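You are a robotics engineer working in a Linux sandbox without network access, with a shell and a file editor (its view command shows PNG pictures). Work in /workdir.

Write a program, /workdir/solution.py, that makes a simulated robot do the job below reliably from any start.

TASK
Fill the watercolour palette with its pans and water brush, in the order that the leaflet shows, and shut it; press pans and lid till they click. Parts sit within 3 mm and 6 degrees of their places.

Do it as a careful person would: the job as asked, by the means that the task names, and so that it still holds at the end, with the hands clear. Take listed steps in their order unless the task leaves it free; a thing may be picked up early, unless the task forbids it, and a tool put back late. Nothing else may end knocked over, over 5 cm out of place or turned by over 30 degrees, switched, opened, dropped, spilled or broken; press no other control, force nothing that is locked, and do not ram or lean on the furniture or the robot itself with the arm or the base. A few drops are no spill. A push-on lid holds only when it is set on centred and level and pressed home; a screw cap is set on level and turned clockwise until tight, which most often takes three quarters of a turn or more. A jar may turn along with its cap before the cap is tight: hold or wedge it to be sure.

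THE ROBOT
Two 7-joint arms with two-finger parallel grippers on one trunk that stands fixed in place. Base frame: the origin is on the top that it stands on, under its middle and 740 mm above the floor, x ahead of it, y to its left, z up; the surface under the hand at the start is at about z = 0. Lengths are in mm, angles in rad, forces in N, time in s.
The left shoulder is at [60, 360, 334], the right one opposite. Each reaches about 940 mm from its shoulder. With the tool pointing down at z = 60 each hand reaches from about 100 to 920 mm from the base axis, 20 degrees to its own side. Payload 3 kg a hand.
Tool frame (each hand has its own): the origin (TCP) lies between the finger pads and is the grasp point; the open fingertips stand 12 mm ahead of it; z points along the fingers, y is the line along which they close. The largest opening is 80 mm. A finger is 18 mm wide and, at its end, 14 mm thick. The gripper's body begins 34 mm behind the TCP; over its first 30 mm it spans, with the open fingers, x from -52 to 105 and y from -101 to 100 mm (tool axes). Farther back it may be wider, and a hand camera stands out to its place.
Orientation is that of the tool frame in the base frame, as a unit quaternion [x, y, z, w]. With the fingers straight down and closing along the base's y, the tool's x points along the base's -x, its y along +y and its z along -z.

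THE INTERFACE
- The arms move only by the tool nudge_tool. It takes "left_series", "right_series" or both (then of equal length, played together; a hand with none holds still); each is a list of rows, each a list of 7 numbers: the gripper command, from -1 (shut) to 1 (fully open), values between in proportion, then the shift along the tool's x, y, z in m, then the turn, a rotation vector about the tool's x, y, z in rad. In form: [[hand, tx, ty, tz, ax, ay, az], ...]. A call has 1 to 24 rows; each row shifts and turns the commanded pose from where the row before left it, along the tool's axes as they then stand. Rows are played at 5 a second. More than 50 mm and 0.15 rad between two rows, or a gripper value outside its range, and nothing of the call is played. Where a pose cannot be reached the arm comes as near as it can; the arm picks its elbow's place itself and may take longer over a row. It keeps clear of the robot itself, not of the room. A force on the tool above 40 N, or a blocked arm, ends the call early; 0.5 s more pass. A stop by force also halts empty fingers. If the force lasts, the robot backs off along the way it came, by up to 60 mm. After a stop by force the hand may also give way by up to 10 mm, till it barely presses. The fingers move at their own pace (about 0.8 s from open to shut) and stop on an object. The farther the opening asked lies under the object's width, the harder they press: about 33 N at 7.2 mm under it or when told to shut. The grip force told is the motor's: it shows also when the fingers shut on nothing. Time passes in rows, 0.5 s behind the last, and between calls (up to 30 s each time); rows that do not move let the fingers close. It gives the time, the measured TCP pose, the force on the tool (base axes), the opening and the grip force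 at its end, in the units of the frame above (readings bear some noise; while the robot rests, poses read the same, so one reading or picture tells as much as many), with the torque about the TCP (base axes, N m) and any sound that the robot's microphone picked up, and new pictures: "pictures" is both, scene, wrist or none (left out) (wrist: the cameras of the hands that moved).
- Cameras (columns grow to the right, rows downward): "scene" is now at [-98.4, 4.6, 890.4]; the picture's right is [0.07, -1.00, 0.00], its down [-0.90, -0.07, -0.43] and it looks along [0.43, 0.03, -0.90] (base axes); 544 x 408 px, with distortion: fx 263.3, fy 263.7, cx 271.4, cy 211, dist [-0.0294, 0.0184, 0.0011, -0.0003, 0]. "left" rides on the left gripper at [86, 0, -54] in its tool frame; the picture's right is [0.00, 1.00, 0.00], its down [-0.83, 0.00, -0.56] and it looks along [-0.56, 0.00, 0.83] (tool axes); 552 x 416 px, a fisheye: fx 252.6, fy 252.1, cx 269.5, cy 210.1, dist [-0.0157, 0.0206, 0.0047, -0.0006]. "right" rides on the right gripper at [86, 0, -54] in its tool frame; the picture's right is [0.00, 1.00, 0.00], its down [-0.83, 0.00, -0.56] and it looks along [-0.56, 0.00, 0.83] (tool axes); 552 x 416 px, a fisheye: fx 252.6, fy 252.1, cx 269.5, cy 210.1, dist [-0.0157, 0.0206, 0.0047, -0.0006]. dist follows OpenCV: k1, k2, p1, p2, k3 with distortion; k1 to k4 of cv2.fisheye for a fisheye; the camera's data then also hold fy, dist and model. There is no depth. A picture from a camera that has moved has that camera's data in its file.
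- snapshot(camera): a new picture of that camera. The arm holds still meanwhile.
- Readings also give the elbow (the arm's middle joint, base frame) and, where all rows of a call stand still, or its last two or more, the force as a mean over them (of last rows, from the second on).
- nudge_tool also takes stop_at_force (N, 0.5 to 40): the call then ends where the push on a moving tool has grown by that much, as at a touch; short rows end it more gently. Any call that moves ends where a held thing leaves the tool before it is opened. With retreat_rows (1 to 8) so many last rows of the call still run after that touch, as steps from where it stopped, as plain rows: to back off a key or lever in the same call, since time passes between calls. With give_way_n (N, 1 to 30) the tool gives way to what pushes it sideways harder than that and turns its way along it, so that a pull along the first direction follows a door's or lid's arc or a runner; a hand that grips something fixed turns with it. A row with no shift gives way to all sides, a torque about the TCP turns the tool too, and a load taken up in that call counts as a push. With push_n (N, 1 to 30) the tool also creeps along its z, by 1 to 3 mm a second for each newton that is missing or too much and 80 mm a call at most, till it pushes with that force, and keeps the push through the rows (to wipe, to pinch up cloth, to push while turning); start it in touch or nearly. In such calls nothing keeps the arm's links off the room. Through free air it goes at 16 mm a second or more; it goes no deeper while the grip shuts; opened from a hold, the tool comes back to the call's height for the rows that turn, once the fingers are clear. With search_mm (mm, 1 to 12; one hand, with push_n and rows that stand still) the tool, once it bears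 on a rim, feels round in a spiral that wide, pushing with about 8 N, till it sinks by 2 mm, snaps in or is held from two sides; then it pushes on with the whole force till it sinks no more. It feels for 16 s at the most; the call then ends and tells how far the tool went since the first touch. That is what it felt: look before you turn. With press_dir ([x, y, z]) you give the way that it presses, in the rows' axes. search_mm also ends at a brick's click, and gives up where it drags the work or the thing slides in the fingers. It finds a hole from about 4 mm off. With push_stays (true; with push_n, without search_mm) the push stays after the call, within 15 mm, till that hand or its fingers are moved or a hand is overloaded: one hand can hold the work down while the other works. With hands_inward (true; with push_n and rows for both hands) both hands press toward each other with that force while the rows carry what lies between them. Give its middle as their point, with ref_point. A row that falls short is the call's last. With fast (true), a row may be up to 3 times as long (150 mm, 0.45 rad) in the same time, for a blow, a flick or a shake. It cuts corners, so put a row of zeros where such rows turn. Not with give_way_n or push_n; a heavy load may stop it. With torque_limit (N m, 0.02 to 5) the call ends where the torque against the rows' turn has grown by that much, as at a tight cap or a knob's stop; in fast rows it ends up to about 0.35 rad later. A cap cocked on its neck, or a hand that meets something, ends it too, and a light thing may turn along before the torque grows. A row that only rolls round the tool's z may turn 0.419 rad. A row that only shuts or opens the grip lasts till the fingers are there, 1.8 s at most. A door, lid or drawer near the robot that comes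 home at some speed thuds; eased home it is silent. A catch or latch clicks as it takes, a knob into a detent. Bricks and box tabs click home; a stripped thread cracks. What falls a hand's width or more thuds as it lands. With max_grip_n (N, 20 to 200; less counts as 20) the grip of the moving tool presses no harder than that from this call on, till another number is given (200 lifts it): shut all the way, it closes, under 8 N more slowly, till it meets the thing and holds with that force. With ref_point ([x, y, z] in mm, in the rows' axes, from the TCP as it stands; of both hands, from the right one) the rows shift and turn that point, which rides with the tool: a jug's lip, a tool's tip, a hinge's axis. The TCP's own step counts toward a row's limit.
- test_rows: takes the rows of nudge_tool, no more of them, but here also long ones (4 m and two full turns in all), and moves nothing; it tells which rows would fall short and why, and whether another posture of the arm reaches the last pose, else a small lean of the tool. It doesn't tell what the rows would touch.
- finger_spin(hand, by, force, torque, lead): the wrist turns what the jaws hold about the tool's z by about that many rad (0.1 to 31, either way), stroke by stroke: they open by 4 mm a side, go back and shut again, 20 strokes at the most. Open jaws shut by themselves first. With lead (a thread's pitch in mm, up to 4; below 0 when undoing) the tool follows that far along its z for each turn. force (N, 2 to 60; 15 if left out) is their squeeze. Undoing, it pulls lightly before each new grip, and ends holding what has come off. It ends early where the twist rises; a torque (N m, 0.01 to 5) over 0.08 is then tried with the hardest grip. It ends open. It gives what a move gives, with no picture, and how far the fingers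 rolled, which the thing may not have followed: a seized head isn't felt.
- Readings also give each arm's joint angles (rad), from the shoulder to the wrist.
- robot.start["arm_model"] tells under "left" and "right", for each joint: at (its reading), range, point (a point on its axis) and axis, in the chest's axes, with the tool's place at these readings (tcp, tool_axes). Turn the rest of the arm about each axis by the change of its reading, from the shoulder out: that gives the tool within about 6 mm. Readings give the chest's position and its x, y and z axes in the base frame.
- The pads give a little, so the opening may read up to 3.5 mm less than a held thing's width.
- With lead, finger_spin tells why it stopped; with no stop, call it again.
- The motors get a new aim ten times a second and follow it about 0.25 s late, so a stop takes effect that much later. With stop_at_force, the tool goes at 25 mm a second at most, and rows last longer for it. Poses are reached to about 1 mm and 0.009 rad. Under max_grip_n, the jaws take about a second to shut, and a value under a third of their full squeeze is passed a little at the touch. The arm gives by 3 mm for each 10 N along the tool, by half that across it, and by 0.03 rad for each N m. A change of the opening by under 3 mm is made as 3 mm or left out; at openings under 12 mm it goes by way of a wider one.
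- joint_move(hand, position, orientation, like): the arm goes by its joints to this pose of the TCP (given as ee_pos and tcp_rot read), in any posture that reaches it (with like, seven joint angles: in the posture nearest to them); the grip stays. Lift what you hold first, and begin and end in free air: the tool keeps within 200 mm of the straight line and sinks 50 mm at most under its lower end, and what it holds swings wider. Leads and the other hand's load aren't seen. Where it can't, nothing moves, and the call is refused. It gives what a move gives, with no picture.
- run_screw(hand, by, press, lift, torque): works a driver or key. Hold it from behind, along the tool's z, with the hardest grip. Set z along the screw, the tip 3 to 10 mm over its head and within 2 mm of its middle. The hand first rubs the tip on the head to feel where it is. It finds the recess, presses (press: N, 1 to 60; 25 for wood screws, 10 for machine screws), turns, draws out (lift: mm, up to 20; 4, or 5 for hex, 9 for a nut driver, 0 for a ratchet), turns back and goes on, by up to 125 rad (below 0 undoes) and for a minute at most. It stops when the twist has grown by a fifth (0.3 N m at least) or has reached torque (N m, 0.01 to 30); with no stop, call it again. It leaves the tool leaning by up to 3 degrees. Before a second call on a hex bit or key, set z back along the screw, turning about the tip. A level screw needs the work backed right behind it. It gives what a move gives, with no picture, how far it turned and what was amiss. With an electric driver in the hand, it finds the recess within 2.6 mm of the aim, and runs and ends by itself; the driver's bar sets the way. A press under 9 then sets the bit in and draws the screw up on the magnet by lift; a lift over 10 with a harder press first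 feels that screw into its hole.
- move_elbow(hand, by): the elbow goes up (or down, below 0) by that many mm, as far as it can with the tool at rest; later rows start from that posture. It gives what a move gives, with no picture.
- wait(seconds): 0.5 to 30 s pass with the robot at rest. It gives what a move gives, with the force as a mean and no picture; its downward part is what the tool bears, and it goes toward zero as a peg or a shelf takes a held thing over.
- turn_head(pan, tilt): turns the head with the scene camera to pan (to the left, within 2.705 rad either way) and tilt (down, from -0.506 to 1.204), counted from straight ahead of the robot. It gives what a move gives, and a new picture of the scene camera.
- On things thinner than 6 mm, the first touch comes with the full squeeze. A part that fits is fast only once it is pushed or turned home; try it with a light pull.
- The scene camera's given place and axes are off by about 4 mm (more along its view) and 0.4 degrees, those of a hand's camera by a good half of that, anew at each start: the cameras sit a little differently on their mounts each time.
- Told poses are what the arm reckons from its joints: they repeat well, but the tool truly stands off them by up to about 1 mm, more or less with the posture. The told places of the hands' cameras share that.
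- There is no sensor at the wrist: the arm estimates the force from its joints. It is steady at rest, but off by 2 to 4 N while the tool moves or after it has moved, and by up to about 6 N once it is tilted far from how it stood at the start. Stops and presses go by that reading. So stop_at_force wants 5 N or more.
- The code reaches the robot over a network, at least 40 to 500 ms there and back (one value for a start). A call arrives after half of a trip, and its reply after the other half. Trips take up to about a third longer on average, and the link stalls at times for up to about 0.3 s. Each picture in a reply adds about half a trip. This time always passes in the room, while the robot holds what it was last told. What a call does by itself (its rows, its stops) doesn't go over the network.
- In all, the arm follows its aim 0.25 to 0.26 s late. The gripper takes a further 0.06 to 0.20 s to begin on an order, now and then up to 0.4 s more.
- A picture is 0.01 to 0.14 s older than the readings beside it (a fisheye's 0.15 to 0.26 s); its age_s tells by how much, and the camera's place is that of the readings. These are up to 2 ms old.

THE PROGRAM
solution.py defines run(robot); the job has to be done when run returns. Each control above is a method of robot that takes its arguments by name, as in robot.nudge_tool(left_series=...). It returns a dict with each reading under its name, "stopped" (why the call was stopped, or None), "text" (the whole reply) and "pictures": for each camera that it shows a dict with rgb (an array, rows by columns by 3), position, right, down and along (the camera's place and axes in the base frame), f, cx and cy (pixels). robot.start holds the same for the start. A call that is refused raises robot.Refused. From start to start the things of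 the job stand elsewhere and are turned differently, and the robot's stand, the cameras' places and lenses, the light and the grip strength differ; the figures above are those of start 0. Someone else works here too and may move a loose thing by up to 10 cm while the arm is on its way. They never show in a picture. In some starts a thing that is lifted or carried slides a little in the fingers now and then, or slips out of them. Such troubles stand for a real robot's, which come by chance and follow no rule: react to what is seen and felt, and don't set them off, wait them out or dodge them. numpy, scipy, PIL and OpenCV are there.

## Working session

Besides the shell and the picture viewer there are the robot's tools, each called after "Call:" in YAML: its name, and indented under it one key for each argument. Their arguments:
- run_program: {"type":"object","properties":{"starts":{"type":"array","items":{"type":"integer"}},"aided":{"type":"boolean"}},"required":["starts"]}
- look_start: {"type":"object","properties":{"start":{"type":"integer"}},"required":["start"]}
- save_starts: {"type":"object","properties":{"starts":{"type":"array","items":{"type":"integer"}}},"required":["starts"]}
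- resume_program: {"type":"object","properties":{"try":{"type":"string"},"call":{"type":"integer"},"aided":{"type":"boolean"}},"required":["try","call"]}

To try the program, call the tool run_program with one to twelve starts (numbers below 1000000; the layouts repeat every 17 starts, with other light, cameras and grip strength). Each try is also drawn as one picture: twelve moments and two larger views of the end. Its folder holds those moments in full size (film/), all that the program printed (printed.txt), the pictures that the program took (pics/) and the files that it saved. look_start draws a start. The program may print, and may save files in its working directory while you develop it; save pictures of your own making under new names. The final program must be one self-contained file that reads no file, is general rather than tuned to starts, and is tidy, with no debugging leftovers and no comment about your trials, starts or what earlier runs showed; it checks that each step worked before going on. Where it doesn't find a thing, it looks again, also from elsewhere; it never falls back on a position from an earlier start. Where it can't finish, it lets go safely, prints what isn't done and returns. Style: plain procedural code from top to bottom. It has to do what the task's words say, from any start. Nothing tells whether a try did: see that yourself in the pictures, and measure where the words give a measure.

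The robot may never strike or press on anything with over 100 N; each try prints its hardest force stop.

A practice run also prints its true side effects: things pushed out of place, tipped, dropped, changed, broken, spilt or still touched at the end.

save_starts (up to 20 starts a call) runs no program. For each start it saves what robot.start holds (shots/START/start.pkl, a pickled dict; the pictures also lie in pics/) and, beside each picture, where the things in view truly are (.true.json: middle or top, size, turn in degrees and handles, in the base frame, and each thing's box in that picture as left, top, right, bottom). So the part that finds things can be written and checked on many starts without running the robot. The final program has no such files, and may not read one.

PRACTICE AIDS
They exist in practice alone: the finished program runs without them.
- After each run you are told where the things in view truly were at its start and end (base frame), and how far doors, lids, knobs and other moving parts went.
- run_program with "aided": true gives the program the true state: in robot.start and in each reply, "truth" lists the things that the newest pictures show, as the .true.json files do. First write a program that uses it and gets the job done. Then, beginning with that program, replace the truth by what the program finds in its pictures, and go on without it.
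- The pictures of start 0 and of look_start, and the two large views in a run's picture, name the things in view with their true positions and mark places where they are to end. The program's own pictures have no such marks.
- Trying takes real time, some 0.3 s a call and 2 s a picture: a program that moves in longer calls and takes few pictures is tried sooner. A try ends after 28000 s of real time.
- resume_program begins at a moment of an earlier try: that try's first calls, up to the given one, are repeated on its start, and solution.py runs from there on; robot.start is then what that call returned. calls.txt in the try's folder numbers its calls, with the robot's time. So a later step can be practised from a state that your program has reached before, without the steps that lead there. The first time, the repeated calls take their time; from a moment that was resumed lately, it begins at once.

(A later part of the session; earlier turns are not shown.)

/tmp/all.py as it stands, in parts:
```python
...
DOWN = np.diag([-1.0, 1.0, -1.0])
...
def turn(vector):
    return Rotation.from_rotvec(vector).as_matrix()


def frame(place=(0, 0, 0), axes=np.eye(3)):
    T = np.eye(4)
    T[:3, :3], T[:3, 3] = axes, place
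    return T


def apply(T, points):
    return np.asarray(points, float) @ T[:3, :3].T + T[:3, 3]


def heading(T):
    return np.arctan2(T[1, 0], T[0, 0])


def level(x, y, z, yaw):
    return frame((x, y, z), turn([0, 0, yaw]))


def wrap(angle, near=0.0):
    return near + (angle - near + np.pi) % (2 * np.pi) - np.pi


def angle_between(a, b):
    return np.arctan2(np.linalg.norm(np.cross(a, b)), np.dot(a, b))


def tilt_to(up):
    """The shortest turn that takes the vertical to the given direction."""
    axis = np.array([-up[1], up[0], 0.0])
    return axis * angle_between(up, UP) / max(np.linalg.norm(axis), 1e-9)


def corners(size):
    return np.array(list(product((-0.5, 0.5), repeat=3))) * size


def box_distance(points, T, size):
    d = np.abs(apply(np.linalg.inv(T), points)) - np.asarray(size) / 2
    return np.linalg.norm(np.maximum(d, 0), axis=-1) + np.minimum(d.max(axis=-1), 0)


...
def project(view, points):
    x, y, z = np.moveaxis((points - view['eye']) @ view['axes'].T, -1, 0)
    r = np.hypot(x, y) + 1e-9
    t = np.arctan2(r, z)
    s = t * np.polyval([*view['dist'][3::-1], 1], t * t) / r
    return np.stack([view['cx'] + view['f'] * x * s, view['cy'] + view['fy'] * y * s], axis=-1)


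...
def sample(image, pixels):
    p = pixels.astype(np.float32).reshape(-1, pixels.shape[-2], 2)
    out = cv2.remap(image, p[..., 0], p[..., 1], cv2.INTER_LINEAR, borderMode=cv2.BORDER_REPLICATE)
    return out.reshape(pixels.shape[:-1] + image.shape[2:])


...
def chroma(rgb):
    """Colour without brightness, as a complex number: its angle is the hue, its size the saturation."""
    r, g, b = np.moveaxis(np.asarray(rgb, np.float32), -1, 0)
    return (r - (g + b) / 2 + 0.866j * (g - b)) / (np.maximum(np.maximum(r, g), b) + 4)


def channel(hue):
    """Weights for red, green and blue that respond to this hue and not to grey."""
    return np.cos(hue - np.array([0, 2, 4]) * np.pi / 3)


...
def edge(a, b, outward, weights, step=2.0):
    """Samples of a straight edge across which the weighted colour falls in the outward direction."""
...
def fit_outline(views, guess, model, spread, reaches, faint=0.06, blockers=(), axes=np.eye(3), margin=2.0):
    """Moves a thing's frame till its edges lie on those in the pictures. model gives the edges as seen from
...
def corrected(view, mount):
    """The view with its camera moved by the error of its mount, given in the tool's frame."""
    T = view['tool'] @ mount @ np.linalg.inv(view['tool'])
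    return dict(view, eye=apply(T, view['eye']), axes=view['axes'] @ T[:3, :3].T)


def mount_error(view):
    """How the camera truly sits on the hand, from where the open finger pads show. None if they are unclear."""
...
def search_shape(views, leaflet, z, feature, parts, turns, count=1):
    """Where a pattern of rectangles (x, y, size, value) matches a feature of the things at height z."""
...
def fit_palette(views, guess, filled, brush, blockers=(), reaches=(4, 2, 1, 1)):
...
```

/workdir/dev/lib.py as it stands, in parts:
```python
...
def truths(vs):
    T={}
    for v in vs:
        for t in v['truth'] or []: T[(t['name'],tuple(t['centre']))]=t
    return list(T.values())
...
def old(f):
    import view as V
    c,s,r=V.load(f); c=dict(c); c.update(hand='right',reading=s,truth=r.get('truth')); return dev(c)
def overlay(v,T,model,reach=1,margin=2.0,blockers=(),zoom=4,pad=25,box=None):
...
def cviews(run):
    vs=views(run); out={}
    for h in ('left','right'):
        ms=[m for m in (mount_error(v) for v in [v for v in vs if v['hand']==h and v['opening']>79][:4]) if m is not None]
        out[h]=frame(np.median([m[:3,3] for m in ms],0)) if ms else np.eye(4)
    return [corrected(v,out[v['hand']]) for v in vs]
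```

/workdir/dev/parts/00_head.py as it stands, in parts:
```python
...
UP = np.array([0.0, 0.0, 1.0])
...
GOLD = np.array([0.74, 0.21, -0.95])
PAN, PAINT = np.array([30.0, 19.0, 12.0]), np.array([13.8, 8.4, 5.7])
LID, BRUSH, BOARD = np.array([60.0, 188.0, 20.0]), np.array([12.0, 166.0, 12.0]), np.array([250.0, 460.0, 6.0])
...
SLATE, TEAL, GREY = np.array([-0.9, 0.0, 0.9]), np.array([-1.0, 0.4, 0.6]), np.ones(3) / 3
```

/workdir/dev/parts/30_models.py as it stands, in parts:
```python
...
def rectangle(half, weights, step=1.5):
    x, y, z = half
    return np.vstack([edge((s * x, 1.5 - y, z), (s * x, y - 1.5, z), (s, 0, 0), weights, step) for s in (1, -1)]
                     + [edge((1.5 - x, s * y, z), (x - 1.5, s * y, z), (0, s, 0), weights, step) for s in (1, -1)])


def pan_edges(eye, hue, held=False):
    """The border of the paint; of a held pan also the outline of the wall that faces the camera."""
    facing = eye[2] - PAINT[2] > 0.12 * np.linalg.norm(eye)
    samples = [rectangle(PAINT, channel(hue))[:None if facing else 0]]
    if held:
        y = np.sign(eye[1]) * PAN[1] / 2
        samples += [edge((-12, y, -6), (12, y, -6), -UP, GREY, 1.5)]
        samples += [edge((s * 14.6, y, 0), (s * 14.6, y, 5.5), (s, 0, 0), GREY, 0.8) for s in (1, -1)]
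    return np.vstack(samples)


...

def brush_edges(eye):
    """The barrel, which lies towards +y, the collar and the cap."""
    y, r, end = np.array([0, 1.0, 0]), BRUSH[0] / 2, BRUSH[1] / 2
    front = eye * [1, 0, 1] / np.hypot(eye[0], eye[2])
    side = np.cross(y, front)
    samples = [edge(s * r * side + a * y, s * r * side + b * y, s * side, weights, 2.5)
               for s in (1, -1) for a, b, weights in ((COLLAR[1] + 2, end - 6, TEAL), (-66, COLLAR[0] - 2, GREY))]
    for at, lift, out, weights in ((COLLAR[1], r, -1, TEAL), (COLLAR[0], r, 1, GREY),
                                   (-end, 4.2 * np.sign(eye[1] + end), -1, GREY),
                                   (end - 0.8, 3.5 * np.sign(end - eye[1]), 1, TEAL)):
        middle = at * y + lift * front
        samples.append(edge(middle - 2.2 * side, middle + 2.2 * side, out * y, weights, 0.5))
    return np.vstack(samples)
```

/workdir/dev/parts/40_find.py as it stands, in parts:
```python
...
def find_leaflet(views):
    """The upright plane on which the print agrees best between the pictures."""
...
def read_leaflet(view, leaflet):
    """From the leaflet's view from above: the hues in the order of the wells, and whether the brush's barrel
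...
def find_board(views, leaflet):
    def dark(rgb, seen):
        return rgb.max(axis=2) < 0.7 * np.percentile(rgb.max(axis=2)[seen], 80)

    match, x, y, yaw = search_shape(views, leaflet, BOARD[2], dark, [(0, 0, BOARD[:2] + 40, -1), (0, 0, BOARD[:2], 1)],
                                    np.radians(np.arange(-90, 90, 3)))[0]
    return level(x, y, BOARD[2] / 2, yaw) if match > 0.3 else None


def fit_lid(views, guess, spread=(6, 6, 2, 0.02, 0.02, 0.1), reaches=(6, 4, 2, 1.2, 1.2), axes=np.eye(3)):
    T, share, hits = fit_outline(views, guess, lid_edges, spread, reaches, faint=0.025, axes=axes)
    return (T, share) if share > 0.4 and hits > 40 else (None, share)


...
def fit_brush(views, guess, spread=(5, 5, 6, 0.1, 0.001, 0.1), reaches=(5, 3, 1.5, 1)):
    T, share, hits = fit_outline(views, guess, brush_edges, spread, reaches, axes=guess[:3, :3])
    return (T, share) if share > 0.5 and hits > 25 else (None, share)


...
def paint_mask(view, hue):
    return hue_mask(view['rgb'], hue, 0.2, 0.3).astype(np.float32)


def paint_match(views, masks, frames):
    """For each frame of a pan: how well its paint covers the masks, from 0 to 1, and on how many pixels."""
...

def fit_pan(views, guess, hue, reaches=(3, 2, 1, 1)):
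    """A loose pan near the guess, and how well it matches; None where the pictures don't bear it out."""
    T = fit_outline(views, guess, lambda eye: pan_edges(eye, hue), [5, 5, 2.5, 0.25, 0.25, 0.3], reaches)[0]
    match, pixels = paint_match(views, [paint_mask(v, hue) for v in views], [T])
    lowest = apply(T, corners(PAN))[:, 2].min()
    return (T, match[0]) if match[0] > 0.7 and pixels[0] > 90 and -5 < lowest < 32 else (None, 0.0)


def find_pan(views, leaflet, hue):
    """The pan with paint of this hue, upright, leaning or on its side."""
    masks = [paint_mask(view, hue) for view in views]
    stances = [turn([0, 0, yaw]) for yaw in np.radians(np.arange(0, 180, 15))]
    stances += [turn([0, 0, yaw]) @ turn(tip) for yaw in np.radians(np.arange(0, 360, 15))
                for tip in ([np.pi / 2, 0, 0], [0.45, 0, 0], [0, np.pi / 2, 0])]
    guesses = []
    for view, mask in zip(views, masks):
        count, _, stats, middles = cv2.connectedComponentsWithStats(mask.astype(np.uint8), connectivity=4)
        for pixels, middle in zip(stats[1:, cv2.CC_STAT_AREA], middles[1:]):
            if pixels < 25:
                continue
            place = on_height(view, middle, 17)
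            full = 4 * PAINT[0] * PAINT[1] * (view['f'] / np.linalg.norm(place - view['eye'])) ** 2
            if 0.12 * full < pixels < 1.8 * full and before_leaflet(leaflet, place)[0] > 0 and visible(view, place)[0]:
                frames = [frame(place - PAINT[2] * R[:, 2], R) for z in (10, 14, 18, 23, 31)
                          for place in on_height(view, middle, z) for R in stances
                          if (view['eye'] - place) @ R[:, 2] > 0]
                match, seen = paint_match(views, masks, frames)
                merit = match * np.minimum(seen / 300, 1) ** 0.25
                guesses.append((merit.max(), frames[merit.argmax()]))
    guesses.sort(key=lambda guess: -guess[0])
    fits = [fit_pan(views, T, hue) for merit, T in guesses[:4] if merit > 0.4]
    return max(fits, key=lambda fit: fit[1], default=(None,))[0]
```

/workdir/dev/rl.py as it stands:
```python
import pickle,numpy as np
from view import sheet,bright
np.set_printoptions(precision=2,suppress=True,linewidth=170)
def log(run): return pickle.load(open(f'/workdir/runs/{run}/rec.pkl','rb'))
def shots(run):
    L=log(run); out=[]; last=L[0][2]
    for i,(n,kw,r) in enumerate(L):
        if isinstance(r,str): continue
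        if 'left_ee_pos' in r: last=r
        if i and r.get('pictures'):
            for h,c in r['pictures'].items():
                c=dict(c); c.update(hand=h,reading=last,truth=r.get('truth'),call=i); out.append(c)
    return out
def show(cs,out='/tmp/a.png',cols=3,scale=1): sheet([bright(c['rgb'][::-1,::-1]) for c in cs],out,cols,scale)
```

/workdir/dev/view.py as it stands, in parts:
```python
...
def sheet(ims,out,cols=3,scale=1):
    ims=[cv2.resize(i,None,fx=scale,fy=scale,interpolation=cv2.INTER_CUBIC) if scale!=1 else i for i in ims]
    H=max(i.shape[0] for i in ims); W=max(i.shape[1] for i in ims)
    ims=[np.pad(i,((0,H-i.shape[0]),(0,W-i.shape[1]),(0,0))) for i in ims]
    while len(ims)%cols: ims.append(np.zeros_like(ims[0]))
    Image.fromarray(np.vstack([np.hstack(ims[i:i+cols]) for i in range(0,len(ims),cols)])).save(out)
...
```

View /tmp/a.png

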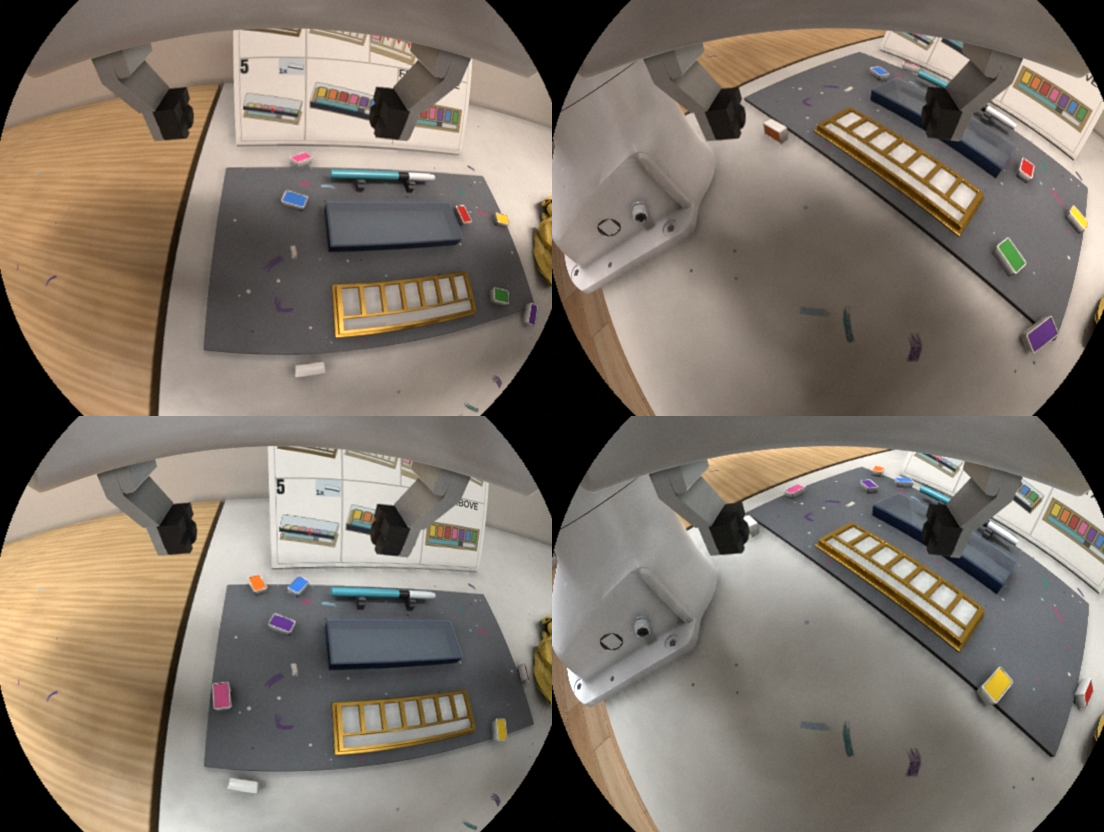

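```bash
cd /workdir/dev; python - <<'E'
import re
p='parts/00_head.py'; s=open(p).read()
s=s.replace("np.array([13.8, 8.4, 5.7])","np.array([13.68, 8.2, 5.7])")
open(p,'w').write(s)
p='parts/30_models.py'; s=open(p).read()
a=s.index('def pan_edges'); b=s.index('def brush_edges')
s=s[:a]+'''def pan_edges(eye, hue, up=UP, held=False):
    """The border of the paint, and the white face that lies up; of a held pan also its wall's outline."""
    facing = eye[2] - PAINT[2] > 0.12 * np.linalg.norm(eye)
    samples = [rectangle(PAINT, channel(hue))[:None if facing else 0]]
    if up[2] < 0.5:
        axis = np.abs(up).argmax()
        face = rectangle(np.roll(PAN / 2 * np.where(up < 0, -1, 1) ** np.eye(3)[axis], 2 - axis), GREY)
        samples.append(np.hstack([np.roll(part, axis - 2, axis=1) for part in np.hsplit(face, 4)]))
    if held:
        y = np.sign(eye[1]) * PAN[1] / 2
        samples += [edge((-12, y, -6), (12, y, -6), -UP, GREY, 1.5)]
        samples += [edge((s * 14.6, y, 0), (s * 14.6, y, 5.5), (s, 0, 0), GREY, 0.8) for s in (1, -1)]
    return np.vstack(samples)


def box_edges(eye, size, top, wall, step):
    """The top of a box, and the foot of the walls that face the camera, which are darker than the rest."""
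    samples = []
    for axis, sign in product((0, 1), (1, -1)):
        out, run = sign * np.eye(3)[axis], np.eye(3)[1 - axis] * (size[1 - axis] / 2 - 4)
        middle, facing = out * size[axis] / 2, eye @ out - size[axis] / 2 > 0.1 * eye[2]
        for z, weights in ((1, wall), (-1, -wall)) if facing else ((1, top),):
            samples.append(edge(middle + z * size * UP / 2 - run, middle + z * size * UP / 2 + run, out, weights, step))
    return np.vstack(samples)


'''+s[b:]
open(p,'w').write(s)
p='parts/40_find.py'; s=open(p).read()
s=s.replace('''    return level(x, y, BOARD[2] / 2, yaw) if match > 0.3 else None
''','''    if match < 0.3:
        return None
    return fit_outline(views, level(x, y, BOARD[2] / 2, yaw), lambda eye: rectangle(BOARD / 2 + [0, 0, -1], -GREY, 8.0),
                       [8, 8, 0.1, 0.001, 0.001, 0.05], (10, 5, 3))[0]
''')
s=s.replace('''spread=(6, 6, 2, 0.02, 0.02, 0.1), reaches=(6, 4, 2, 1.2, 1.2), axes=np.eye(3)):
    T, share, hits = fit_outline(views, guess, lid_edges, spread, reaches, faint=0.025, axes=axes)''','''spread=(6, 6, 0.5, 0.003, 0.003, 0.1), reaches=(6, 4, 2, 1.2, 1.2), axes=np.eye(3)):
    T, share, hits = fit_outline(views, guess, lambda eye: box_edges(eye, LID, SLATE, GREY, 2.0), spread, reaches,
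                                 faint=0.025, axes=axes)''')
a=s.index('def fit_pan'); b=s.index('def find_pan')
s=s[:a]+'''def rested(pan, supports, eye):
    """The pan moved along the line of sight till it rests on what is under it, and whether it lies on a face."""
    R = pan[:3, :3]
    axis = np.abs(R[2]).argmax()
    tilt = tilt_to(R[:, axis] * np.sign(R[2, axis]))
    flat = np.linalg.norm(tilt) < 0.16
    R = turn(-tilt * flat) @ R
    points = pan[:3, 3] + corners(PAN) @ R.T
    foot = points[points[:, 2] < points[:, 2].min() + 0.1].mean(axis=0)
    floor = max([T[2, 3] + size[2] / 2 for T, size in supports if box_distance([*foot[:2], T[2, 3]], T, size) < 0],
                default=0.0)
    ray = eye - pan[:3, 3]
    return frame(pan[:3, 3] + ray * (floor - foot[2]) / ray[2], R), flat


def fit_pan(views, guess, hue, supports):
    """A loose pan near the guess, and how well it matches; None where the pictures don't bear it out."""
    def model(eye):
        return pan_edges(eye, hue, guess[2, :3])

    T, share, _ = fit_outline(views, guess, model, [5, 5, 2.5, 0.25, 0.25, 0.3], (3, 2, 1, 1))
    eye = min((view['eye'] for view in views),
              key=lambda eye: np.linalg.norm(eye - T[:3, 3]) / max((eye - T[:3, 3]) @ T[:3, 2], 1) ** 0.5)
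    start, flat = rested(T, supports, eye)
    rest = fit_outline(views, start, model, [3, 3, 0.2, 0.003, 0.003, 0.2] if flat else [3, 3, 0.7, 0.1, 0.1, 0.2],
                       (1.5, 1, 1))
    T, share = rest[:2] if rest[1] > share - 0.25 else (T, share)
    match, pixels = paint_match(views, [paint_mask(view, hue) for view in views], [T])
    if pixels[0] < 60:
        return (T, 0.5 * share) if T[2, 2] < 0.5 and share > 0.6 else (None, 0.0)
    return (T, match[0]) if match[0] > 0.7 and -5 < apply(T, corners(PAN))[:, 2].min() < 32 else (None, 0.0)


'''+s[b:]
s=s.replace("def find_pan(views, leaflet, hue):","def find_pan(views, leaflet, hue, supports):").replace("fit_pan(views, T, hue) for merit","fit_pan(views, T, hue, supports) for merit")
s=s.replace("    return max(fits, key=lambda fit: fit[1], default=(None,))[0]","    return max((fit for fit in fits if fit[1] > 0.7), key=lambda fit: fit[1], default=(None,))[0]")
s=s.replace("return (T, share) if share > 0.5 and hits > 25 else (None, share)","return (T, share) if share > 0.35 and hits > 25 else (None, share)")
open(p,'w').write(s)
E
cat > t2.py <<'E'
from lib import *
import time,sys
for s in (2,6,13,10,16,3):
    vs=cviews(f'009_start{s}'); TT=truths(vs[:6]); g=lambda n:[t for t in TT if t['name'].endswith(n)]
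    L=find_leaflet(vs[:4])
    R=[read_leaflet(v,L) for v in vs[:5]]
    hues=[r for r in R if r][-1][0]; F={}
    print('==',s)
    for n,f in (('board',find_board),('lid',find_lid),('brush',find_brush)):
        F[n]=T=f(vs[:3],L)
        print('  ',n,None if T is None else (T[:3,3]-g(n)[0]['centre'],np.degrees(Rotation.from_matrix(T[:3,:3]).as_rotvec())))
    for v in (vs[10:11],vs[11:12],vs[10:12]):
        T,sh=fit_lid(v,F['lid']); print('     lid close',T[:3,3]-g('lid')[0]['centre'],np.degrees(heading(T)).round(2),round(sh,2),end='')
    print()
    sup=[(F['board'],BOARD)]
    for h in hues:
        T=find_pan(vs[:6],L,h,sup)
        if T is None: print('   pan',round(np.degrees(h)),None); continue
        t=min(g('pan'),key=lambda t:np.linalg.norm(t['centre']-T[:3,3]))
        f=lambda T:'%s yaw %d tilt %d'%(T[:3,3]-t['centre'],round((np.degrees(heading(T))-t['yaw'])%180-90),round(np.degrees(angle_between(T[:3,2],UP))))
        out=''
        cl=[v for v in vs[13:] if np.linalg.norm(v['tool'][:2,3]-T[:2,3])<20]
        if cl:
            T2,m=fit_pan(cl,T,h,sup); out='| close '+(f(T2) if T2 is not None else 'None')+' %.2f'%m
        print('   pan',round(np.degrees(h)),t['centre'],t['tilt'],f(T),out)
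E
python t2.py
```

```text
== 2
   board (array([-1.84,  0.12, -9.01]), array([ 0.1 , -0.04,  0.15]))
   lid (array([-1.4 ,  0.43, -1.55]), array([ 0.08, -0.15,  0.2 ]))
   brush (array([-0.98,  1.48, -0.15]), array([ 0.4 , -0.01,  0.2 ]))
     lid close [ 1.93 -1.31 -1.  ] 0.18 0.97     lid close [ 1.02 -0.74 -1.27] 0.16 0.84     lid close [ 1.46 -1.18 -1.23] 0.04 0.66
   pan 50 [363.0, -20.0, 12.0] 0 [-1.31 -0.73 -0.01] yaw -1 tilt 0 | close [-1.44 -0.08  0.05] yaw 0 tilt 0 1.00
   pan 24 [199.0, 312.0, 10.0] 90 [-1.5  -2.16 -0.6 ] yaw -1 tilt 90 
   pan 0 [374.0, 69.0, 12.0] 0 [-1.4  -0.65 -0.22] yaw 0 tilt 0 | close [ 1.13 -2.56  3.04] yaw 1 tilt 2 1.00
   pan -27 [475.0, 310.0, 10.0] 15 [-2.07 -0.07 -1.49] yaw -3 tilt 16 
   pan -93 [206.0, -16.0, 10.0] 14 [-1.3   0.85 -1.31] yaw -4 tilt 11 | close [ 0.04 -1.33  0.38] yaw -2 tilt 14 1.00
   pan -145 [399.0, 322.0, 12.0] 0 [-2.43  0.52 -0.31] yaw 1 tilt 0 | close [-1.14 -0.12 -0.18] yaw 0 tilt 0 1.00
   pan 122 [244.0, 47.0, 12.0] 0 [-1.06  0.46  0.12] yaw 0 tilt 0 | close [ 1.38  1.03 -0.1 ] yaw 0 tilt 0 1.00
== 6
   board (array([-1.9 ,  0.92, -9.03]), array([ 0.1 ,  0.  , -0.13]))
   lid (array([-1.63,  1.  , -0.88]), array([ 0.2 , -0.34, -0.37]))
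   brush (array([-0.86,  0.62, -0.21]), array([ 1.31, -0.03,  0.03]))
     lid close [-0.07 -0.22 -1.33] -0.28 0.88     lid close [-0.38 -0.46 -1.57] -0.21 0.76     lid close [-0.21 -0.45 -1.39] -0.29 0.8
   pan 50 [223.0, 53.0, 12.0] 0 [-1.76  1.42 -0.26] yaw -1 tilt 0 | close [-0.05  0.04  0.13] yaw -1 tilt 0 1.00
   pan 24 [457.0, 374.0, 12.0] 0 [-1.81  1.   -0.06] yaw -2 tilt 0 
   pan 1 [298.0, -49.0, 9.0] 28 [-1.58  0.4  -1.07] yaw 1 tilt 33 | close [0.03 0.52 0.4 ] yaw 1 tilt 29 1.00
   pan -27 [294.0, 404.0, 12.0] 0 [-0.91  1.25 -0.07] yaw -1 tilt 0 
   pan -93 [389.0, 339.0, 12.0] 0 [-1.57  0.39  0.1 ] yaw 2 tilt 0 | close [-1.84  0.29 -0.11] yaw 0 tilt 0 1.00
   pan -145 [454.0, 316.0, 12.0] 0 [-2.01  0.19  0.27] yaw -2 tilt 0 
   pan 121 None
== 13
   board (array([-1.61, -1.09, -8.93]), array([-0.05, -0.01,  0.03]))
   lid (array([-1.39, -2.02, -1.65]), array([-0.02, -0.64,  0.03]))
   brush (array([-0.44, -1.05, -0.93]), array([ 0.12, -0.  ,  0.19]))
     lid close [ 0.49 -0.37 -1.09] -0.09 0.94     lid close [-0.17 -0.48 -1.15] -0.02 0.85     lid close [ 0.15 -0.41 -1.17] -0.1 0.87
   pan 50 [207.0, -22.0, 12.0] 0 [-1.37 -1.91 -0.13] yaw 1 tilt 0 | close [-0.33 -0.02  0.12] yaw -1 tilt 0 1.00
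   pan 24 [426.0, 271.0, 6.0] 0 [-2.39 -1.56 -0.13] yaw 2 tilt 0 
   pan 1 [234.0, -79.0, 12.0] 0 [-1.28 -2.38 -0.08] yaw 0 tilt 0 | close [-0.11  0.28  0.21] yaw 0 tilt 0 1.00
   pan -28 [327.0, 257.0, 12.0] 0 [-1.41 -0.92 -0.32] yaw 0 tilt 0 | close [-0.17 -0.79 -0.02] yaw 0 tilt 0 1.00
   pan -93 [318.0, -64.0, 12.0] 0 [-1.65 -0.95  0.01] yaw 0 tilt 0 | close None 0.00
   pan -145 [333.0, 306.0, 12.0] 0 [-1.88 -0.87 -0.19] yaw 1 tilt 0 | close [ 0.06 -0.67 -0.09] yaw 0 tilt 0 1.00
   pan 120 [155.0, 161.0, 6.0] 0 [-0.81 -1.09  0.14] yaw 1 tilt 0 | close [-0.68  0.53 -0.07] yaw 1 tilt 0 0.87
== 10
   board (array([-0.54,  0.34, -8.81]), array([ 0.14, -0.13, -0.01]))
   lid None
   brush (array([-0.51,  0.67,  1.95]), array([ 1.11, -0.03,  0.89]))Traceback (most recent call last):
  File "/workdir/dev/t2.py", line 13, in <module>
    T,sh=fit_lid(v,F['lid']); print('     lid close',T[:3,3]-g('lid')[0]['centre'],np.degrees(heading(T)).round(2),round(sh,2),end='')
         ~~~~~~~^^^^^^^^^^^^
  File "/tmp/all.py", line 466, in fit_lid
    T, share, hits = fit_outline(views, guess, lambda eye: box_edges(eye, LID, SLATE, GREY, 2.0), spread, reaches,
                     ~~~~~~~~~~~^^^^^^^^^^^^^^^^^^^^^^^^^^^^^^^^^^^^^^^^^^^^^^^^^^^^^^^^^^^^^^^^^^^^^^^^^^^^^^^^^^
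                                 faint=0.025, axes=axes)
                                 ^^^^^^^^^^^^^^^^^^^^^^^
  File "/tmp/all.py", line 225, in fit_outline
    T = shifted(guess, change, axes)
  File "/tmp/all.py", line 215, in shifted
    return frame(T[:3, 3] + axes @ change[:3], turn(axes @ change[3:]) @ T[:3, :3])
                 ~^^^^^^^
TypeError: 'NoneType' object is not subscriptable
```

```bash
cd /workdir/dev; python - <<'E'
from lib import *
vs=cviews('009_start10'); L=find_leaflet(vs[:4])
def slate(rgb, seen):
    c = chroma(cv2.GaussianBlur(rgb, (0, 0), 1))
    return np.clip((c * np.exp(2.5j)).real - np.abs((c * np.exp(2.5j)).imag), 0, 0.25) * 4
print(search_shape(vs[:3], L, 20, slate, [(0, 0, LID[:2] + 26, -1), (0, 0, LID[:2] + 2, 1)],np.radians(np.arange(-90, 90, 4)), 3))
print(fit_lid(vs[:3],level(360,390,16,0)))
m=lambda eye: box_edges(eye, LID, SLATE, GREY, 2.0)
v2=cviews('009_start2')
T=fit_lid(v2[10:12],level(360,190,16,0))[0]
ims=[overlay(vs[2],level(360,390,16,0),m,zoom=3,box=(550,420)),overlay(v2[10],T,m,zoom=2,box=(550,600)),overlay(v2[11],T,m,zoom=2,box=(550,600)),overlay(v2[12],T,m,zoom=2,box=(550,600))]
sheet(ims,'/tmp/a.png',2,1)
E
```

```text
[(np.float32(0.36717656), np.float64(336.0), np.float64(-290.0), np.float64(-1.5707963267948966)), (np.float32(0.35639662), np.float64(336.0), np.float64(-294.0), np.float64(-1.5009831567151235)), (np.float32(0.33387947), np.float64(336.0), np.float64(-294.0), np.float64(1.5009831567151235))]
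(array([[  1.  ,  -0.  ,  -0.01, 359.58],
       [  0.  ,   1.  ,  -0.  , 390.56],
       [  0.01,   0.  ,   1.  ,  16.08],
       [  0.  ,   0.  ,   0.  ,   1.  ]]), np.float64(0.7976424361493124))
```

View /tmp/a.png

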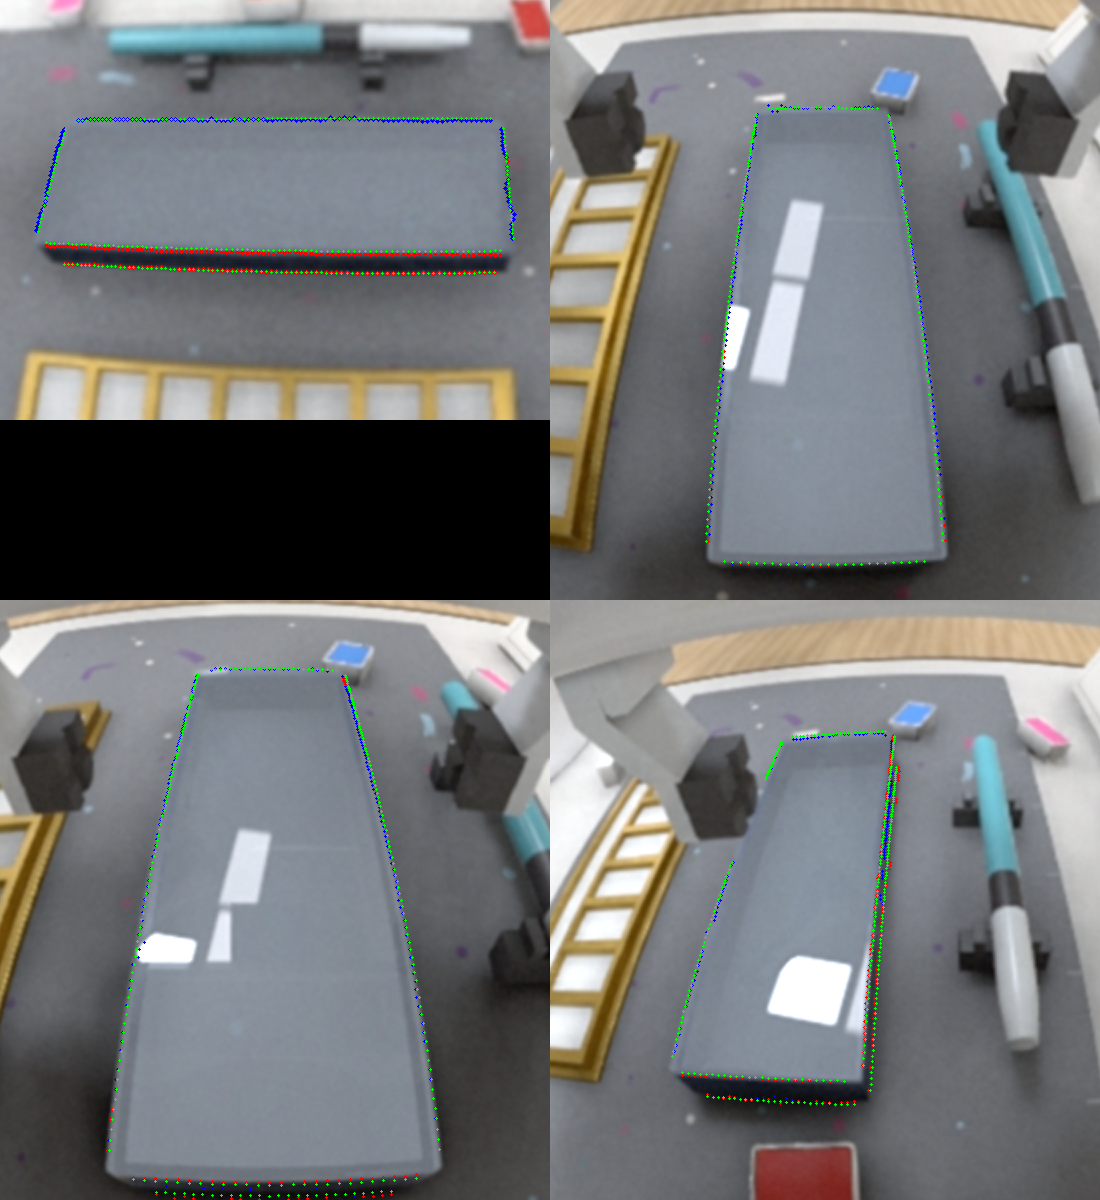

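```bash
cd /workdir/dev; ls ../runs/006_start0/*.pkl ../runs/007_start0/*.pkl ../runs/002_start0/*.pkl | tr '\n' ' '; cat view.py; cat ../runs/006_start0/printed.txt | head -60
```

```text
../runs/002_start0/snap_00_leaf.pkl ../runs/002_start0/snap_01_leaf.pkl ../runs/002_start0/snap_02_leaf.pkl ../runs/002_start0/snap_03_leaf.pkl ../runs/002_start0/snap_04_leaf.pkl ../runs/002_start0/snap_05_leaf.pkl ../runs/002_start0/snap_06_leaf.pkl ../runs/002_start0/snap_07_obj.pkl ../runs/002_start0/snap_08_obj.pkl ../runs/002_start0/snap_09_obj.pkl ../runs/002_start0/snap_10_obj.pkl ../runs/002_start0/snap_11_obj.pkl ../runs/002_start0/snap_12_obj.pkl ../runs/002_start0/snap_13_obj.pkl ../runs/002_start0/snap_14_obj.pkl ../runs/002_start0/snap_15_top.pkl ../runs/002_start0/snap_16_top.pkl ../runs/002_start0/snap_17_top.pkl ../runs/006_start0/snap_00_over0.pkl ../runs/006_start0/snap_01_hover0.pkl ../runs/006_start0/snap_02_over1.pkl ../runs/006_start0/snap_03_hover1.pkl ../runs/006_start0/snap_04_over2.pkl ../runs/006_start0/snap_05_hover2.pkl ../runs/006_start0/snap_06_over3.pkl ../runs/006_start0/snap_07_hover3.pkl ../runs/006_start0/snap_08_over4.pkl ../runs/006_start0/snap_09_hover4.pkl ../runs/006_start0/snap_10_over5.pkl ../runs/006_start0/snap_11_hover5.pkl ../runs/006_start0/snap_12_over6.pkl ../runs/006_start0/snap_13_hover6.pkl ../runs/006_start0/snap_14_full.pkl ../runs/007_start0/snap_00_brush.pkl ../runs/007_start0/snap_01_brush.pkl ../runs/007_start0/snap_02_brush.pkl ../runs/007_start0/snap_03_brush.pkl ../runs/007_start0/snap_04_brush.pkl ../runs/007_start0/snap_05_brush.pkl ../runs/007_start0/snap_06_brush.pkl ../runs/007_start0/snap_07_lid.pkl ../runs/007_start0/snap_08_lid.pkl ../runs/007_start0/snap_09_lid.pkl ../runs/007_start0/snap_10_lid.pkl ../runs/007_start0/snap_11_lid.pkl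 ../runs/007_start0/snap_12_lid.pkl ../runs/007_start0/snap_13_lid.pkl ../runs/007_start0/snap_14_lid.pkl import pickle,numpy as np,cv2,sys,glob
from PIL import Image
def load(f):
    r,s=pickle.load(open(f,'rb')); p=list(r['pictures'].values())[0]; return p,s,r
def bright(im,g=None):
    im=im.astype(np.float32); g=g or 235/np.percentile(im,99)
    return np.clip(im*g,0,255).astype(np.uint8)
def sheet(ims,out,cols=3,scale=1):
    ims=[cv2.resize(i,None,fx=scale,fy=scale,interpolation=cv2.INTER_CUBIC) if scale!=1 else i for i in ims]
    H=max(i.shape[0] for i in ims); W=max(i.shape[1] for i in ims)
    ims=[np.pad(i,((0,H-i.shape[0]),(0,W-i.shape[1]),(0,0))) for i in ims]
    while len(ims)%cols: ims.append(np.zeros_like(ims[0]))
    Image.fromarray(np.vstack([np.hstack(ims[i:i+cols]) for i in range(0,len(ims),cols)])).save(out)
if __name__=='__main__':
    out,cols,scale=sys.argv[1],int(sys.argv[2]),float(sys.argv[3])
    sheet([bright((load(f)[0]['rgb'] if f.endswith('pkl') else np.array(Image.open(f).convert('RGB')))[::-1,::-1]) for f in sys.argv[4:]],out,cols,scale)
move left [300. 650. 300.] err [-0.4 -0.1 -0.2] [-0.004 -0.004  0.   ] None F [1.2, -2.2, 0.7] w 80.1 t 1.2  []
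move right [400. 100. 150.] err [-0.1  0.3  0.9] [-0.001  0.001  0.003] None F [-0.2, -0.7, 1.3] w 46.0 t 4.3  []
move right [235. -87.  62.] err [ 0.  -0.2  1. ] [ 0.003 -0.003 -0.   ] None F [-0.9, -0.2, 0.2] w 46.0 t 6.8  []
move right [235. -87.  23.] err [ 0.1 -0.1  0.1] [-0.    -0.002 -0.004] None F [-0.5, 1.0, 1.1] w 46.0 t 8.0  []
move right [235. -87.  23.] err [ 0.1 -0.1  0.3] [ 0.002 -0.002 -0.004] None F [-0.4, 0.9, 1.1] w 29.1 t 9.6  []
move right [235. -87.  62.] err [ 0.2 -0.5  0.9] [ 0.002 -0.    -0.004] None F [-0.5, 0.0, 1.0] w 29.1 t 10.6  []
move right [268. 215.  60.] err [0.  0.1 0.8] [ 0.     0.003 -0.003] None F [0.7, -0.5, 0.6] w 29.1 t 13.0  []
move right [268. 215.  36.] err [0.2 0.1 0.8] [ 0.001  0.001 -0.001] None F [-0.2, 1.7, 1.9] w 29.1 t 13.9  []
move right [268. 215.  30.] err [ 0.5 -0.7  0.6] [0.    0.003 0.   ] None F [-0.3, 0.1, 2.5] w 29.1 t 15.3  []
move right [268. 215.  23.] err [ 0.5 -0.3  7.3] [ 0.001  0.001 -0.001] None F [-2.2, -5.3, 14.7] w 29.1 t 16.5  []
move right [268. 215.  29.] err [ 0.5 -0.3  1.5] [0.    0.003 0.   ] None F [-0.5, -0.7, 4.1] w 29.1 t 17.6  []
move right [268. 215.  29.] err [ 0.4 -0.2  0.5] [0.    0.003 0.   ] None F [0.1, 0.1, 0.9] w 38.2 t 19.2  []
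move right [268. 215.  60.] err [ 0.4 -1.   1.2] [0.001 0.001 0.   ] None F [-0.3, 1.3, 1.1] w 38.2 t 20.1  []
move right [228. 308.  62.] err [ 10.8 -26.8  -1.2] [-0.001 -0.004 -0.035] None F [-0.8, 0.0, 0.7] w 46.0 t 21.3  ['right hand out of reach, approached as far as the arm can: row 3 (row 3: the arm would meet the other arm; short by 30.0 mm and 0.035 rad)']
move right [228. 308.  23.] err [ 12.  -26.6  -0.2] [-0.004 -0.002 -0.027] None F [-0.1, 0.0, 1.1] w 46.0 t 22.5  []
move right [228. 308.  23.] err [ 11.8 -26.9  -0.6] [-0.001 -0.001 -0.027] None F [0.0, 0.3, 1.1] w 0.0 t 24.0  []
move right [228. 308.  62.] err [ 11.6 -27.3  -1.5] [-0.001 -0.001 -0.028] None F [-1.0, 0.2, 0.2] w 0.0 t 24.9  []
move right [268. 190.  60.] err [  7.5 -28.6  -1. ] [ 0.001 -0.004 -0.028] None F [-0.6, 0.5, 1.3] w 0.0 t 26.4  []
move right [268. 190.  36.] err [  8.1 -27.6  -0.7] [-0.004 -0.004 -0.028] None F [-1.3, 1.6, 0.5] w 0.0 t 27.2  []
move right [268. 190.  30.] err [  8.  -27.7  -0.8] [-0.001 -0.004 -0.028] None F [0.4, 2.6, -0.2] w 0.0 t 28.6  []
move right [268. 190.  23.] err [  8.  -28.    4.9] [-0.004 -0.001 -0.028] None F [-1.8, -4.7, 14.9] w 0.0 t 29.9  []
move right [268. 190.  29.] err [  8. -28.  -1.] [-0.001 -0.004 -0.028] None F [0.7, 1.4, 0.9] w 0.0 t 31.0  []
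move right [268. 190.  29.] err [  8.  -28.   -0.9] [-0.001 -0.001 -0.028] None F [0.3, 1.2, 0.9] w 38.0 t 32.3  []
move right [268. 190.  60.] err [  7.8 -28.4  -0.8] [-0.001 -0.004 -0.028] None F [0.8, 1.0, 0.4] w 38.0 t 33.1  []
move right [244. -33.  62.] err [-0.9 -0.1  0.5] [ 0.004  0.003 -0.002] None F [0.6, 0.4, 0.3] w 46.0 t 35.6  []
move right [244. -33.  23.] err [-0.1 -0.1  0.6] [0.001 0.004 0.002] None F [-0.1, 1.7, 0.8] w 46.0 t 36.8  []
move right [244. -33.  23.] err [-0.3  0.9  0.5] [0.004 0.003 0.002] None F [-0.4, 0.5, 1.0] w 29.1 t 37.9  []
move right [244. -33.  62.] err [-0.4 -0.2  0.3] [0.004 0.003 0.002] None F [-1.1, 0.1, 1.4] w 29.1 t 38.7  []
move right [268. 165.  60.] err [0.5 0.  0.2] [0.    0.003 0.003] None F [-0.5, 1.1, 1.1] w 29.1 t 41.2  []
move right [268. 165.  36.] err [0.4 0.6 1.1] [0.    0.003 0.   ] None F [-0.8, 1.1, 0.6] w 29.1 t 42.1  []
move right [268. 165.  30.] err [0.1 0.2 0.5] [0.    0.003 0.   ] None F [-0.7, -1.2, 3.5] w 29.1 t 43.5  []
move right [268. 165.  23.] err [0.3 0.3 7.2] [0.    0.003 0.003] None F [-3.1, -6.9, 18.6] w 29.1 t 44.7  []
move right [268. 165.  29.] err [0.3 0.3 1.5] [0.    0.003 0.   ] None F [-1.0, -1.0, 4.9] w 29.1 t 45.8  []
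move right [268. 165.  29.] err [0.4 0.2 0.6] [0.    0.003 0.   ] None F [-0.4, 0.5, 1.9] w 38.2 t 46.9  []
move right [268. 165.  60.] err [0.1 0.8 0.4] [0.003 0.003 0.   ] None F [-0.9, 0.5, -1.6] w 38.2 t 47.9  []
move right [396. 329.  62.] err [ 0.7  0.2 -0.4] [-0.004  0.005 -0.004] None F [-1.4, 1.0, 1.2] w 46.0 t 49.8  []
move right [396. 329.  23.] err [ 0.8 -0.9 -0.4] [-0.003  0.003 -0.004] None F [0.3, 1.0, 0.3] w 46.0 t 51.1  []
move right [396. 329.  23.] err [ 0.9 -0.8 -0.4] [-0.001  0.002 -0.004] None F [0.4, 1.0, 0.8] w 29.1 t 52.4  []
move right [396. 329.  62.] err [ 0.9 -0.8 -0.8] [-0.003  0.003 -0.004] None F [-0.5, 0.4, 0.5] w 29.1 t 53.3  []
move right [268. 140.  60.] err [-0.2 -0.3  0.8] [-0.001  0.004 -0.001] None F [-0.7, 0.1, 1.0] w 29.1 t 55.3  []
move right [268. 140.  36.] err [0.5 0.  0.6] [-0.001  0.001 -0.001] None F [-0.7, 1.5, 1.3] w 29.1 t 56.2  []
move right [268. 140.  30.] err [0.4 0.1 0.9] [-0.001  0.001 -0.001] None F [0.2, -0.1, 0.5] w 29.1 t 57.6  []
move right [268. 140.  23.] err [0.5 0.3 6.9] [ 0.     0.003 -0.001] None F [-3.0, -3.1, 14.3] w 29.1 t 58.9  []
move right [268. 140.  29.] err [ 0.5 -0.2  1.1] [ 0.     0.003 -0.001] None F [-1.3, 0.6, 2.8] w 29.1 t 60.0  []
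move right [268. 140.  29.] err [ 0.5 -0.2  1. ] [ 0.     0.003 -0.001] None F [-0.7, 0.0, 0.1] w 38.2 t 61.0  []
move right [268. 140.  60.] err [ 0.  -0.3  0.5] [ 0.     0.003 -0.001] None F [-0.8, 1.1, -0.4] w 38.2 t 61.9  []
move right [355.  -3.  62.] err [0.1 0.1 0.7] [-0.    -0.003 -0.004] None F [-2.0, 1.5, 0.5] w 46.0 t 63.8  []
move right [355.  -3.  23.] err [ 0.7 -0.5  0.5] [-0.002 -0.001 -0.004] None F [-0.5, 0.4, 1.4] w 46.0 t 64.9  []
move right [355.  -3.  23.] err [ 0.4 -0.7  0.2] [-0.002 -0.001 -0.004] None F [-0.5, -0.2, 1.2] w 29.1 t 66.2  []
move right [355.  -3.  62.] err [-0.4  0.4  0.7] [-0.002 -0.001 -0.002] None F [0.1, -0.3, 1.9] w 29.1 t 67.1  []
move right [268. 115.  60.] err [ 0.2 -0.4 -0.8] [-0.007 -0.001  0.   ] None F [-0.2, -0.8, 1.1] w 29.1 t 68.6  []
move right [268. 115.  36.] err [-0.3  0.1 -0.6] [-0.006  0.    -0.001] None F [-0.6, 0.3, 0.8] w 29.1 t 69.5  []
move right [268. 115.  30.] err [ 0.4 -0.3  0.6] [-0.006  0.    -0.001] None F [-1.4, -0.4, 1.3] w 29.1 t 70.8  []
move right [268. 115.  23.] err [0.1 0.  6.2] [-0.006  0.    -0.001] None F [-2.7, -5.3, 17.0] w 29.1 t 72.1  ['heard: snap']
move right [268. 115.  29.] err [0.1 0.1 0.3] [-0.006  0.    -0.001] None F [-0.3, 0.1, 2.0] w 29.1 t 73.2  []
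move right [268. 115.  29.] err [0.1 0.  0.2] [-0.006  0.    -0.001] None F [-0.4, 0.1, 1.6] w 38.2 t 74.3  []
move right [268. 115.  60.] err [ 0.2 -0.5 -0.4] [-0.006  0.    -0.001] None F [-0.6, 1.6, -0.2] w 38.2 t 75.3  []
move right [446. 296.  62.] err [0.1 0.5 1.3] [0.003 0.    0.001] None F [-1.1, 0.1, 0.9] w 46.0 t 77.4  []
move right [446. 296.  23.] err [0.  0.8 2.3] [ 0.006 -0.002 -0.   ] None F [-0.3, -0.8, 1.4] w 46.0 t 78.7  []
move right [446. 296.  23.] err [0.3 0.8 1.4] [ 0.008 -0.003 -0.002] None F [0.3, 0.4, 0.8] w 28.9 t 80.5  []
```

```bash
cd /workdir/dev; cat > t4.py <<'E'
from lib import *
HUES=np.radians([50,24,1,-27,-93,-145,121])
H0=frame((0,0,11),np.linalg.inv(turn([0,0,np.pi/2])@DOWN))
ims=[]
import glob
m=[mount_error(old(f)) for f in sorted(glob.glob('../runs/002_start0/snap*.pkl'))]
m=[x[:3,3] for x in m if x is not None]; M=frame(np.median(m,0)); print(len(m),M[:3,3],np.std(m,0))
for k in (0,2,3,4,5,6):
    v=corrected(old(glob.glob(f'../runs/006_start0/snap_*hover{k}.pkl')[0]),M)
    G=v['tool']@H0
    c=chroma(sample(v['rgb'],project(v,apply(G,[[0,0,5.7]])))[0]); h=HUES[np.abs(wrap(HUES-np.angle(c))).argmin()]
    mod=lambda e:pan_edges(e,h,held=True)
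    T,sh,n=fit_outline([v],G,mod,[3,3,3,0.15,0.02,0.02],(3,2,1,1),axes=G[:3,:3],margin=0.)
    D=np.linalg.inv(G)@T
    P,ps=fit_palette([v],level(260,140,11,0),k,False,[(T,PAN)])
    tr=[t for t in v['truth'] if t['name'].endswith(' pan')]; t=min(tr,key=lambda t:np.linalg.norm(t['centre']-T[:3,3]))
    print(k,D[:3,3],np.degrees(Rotation.from_matrix(D[:3,:3]).as_rotvec()),round(sh,2),n,'truth',t['centre'],T[:3,3],'pal',P[:3,3],np.degrees(heading(P)).round(2),round(ps,2))
    ims.append(overlay(v,T,mod,margin=0.,box=(400,330)))
sheet(ims,'/tmp/a.png',3,1)
E
python t4.py
```

```text
18 [ 0.18 -0.53 -3.2 ] [0.42 0.26 0.25]
0 [-0.1   1.55 -0.43] [ 1.11 -0.12  0.24] 0.96 67 truth [268.0, 215.0, 25.0] [268.08 216.66  25.38] pal [260.44 139.01  10.68] 0.21 0.93
2 [-0.44  1.44 -1.19] [-1.44  0.2   0.2 ] 0.76 53 truth [268.0, 166.0, 25.0] [267.92 167.04  24.92] pal [259.97 139.84  10.56] 0.18 0.9
3 [-0.25  2.64 -1.53] [-1.31 -0.03  0.51] 0.63 44 truth [268.0, 140.0, 26.0] [268.24 142.62  24.06] pal [260.15 139.79  10.67] 0.22 0.92
4 [-0.41  6.32 -3.8 ] [-0.13 -0.29  0.09] 0.85 60 truth [268.0, 116.0, 25.0] [267.3  121.33  20.57] pal [260.39 139.99  11.17] 0.29 0.92
5 [-0.14  2.63 -2.41] [-1.17 -0.19  0.93] 0.94 66 truth [268.0, 90.0, 24.0] [267.81  92.73  22.79] pal [259.9  141.06  10.93] 0.31 0.92
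6 [-0.16  4.51 -2.13] [ 1.41 -0.1   0.16] 0.88 58 truth [268.0, 65.0, 25.0] [268.27  69.64  22.69] pal [260.47 141.82  10.56] 0.65 0.74
```

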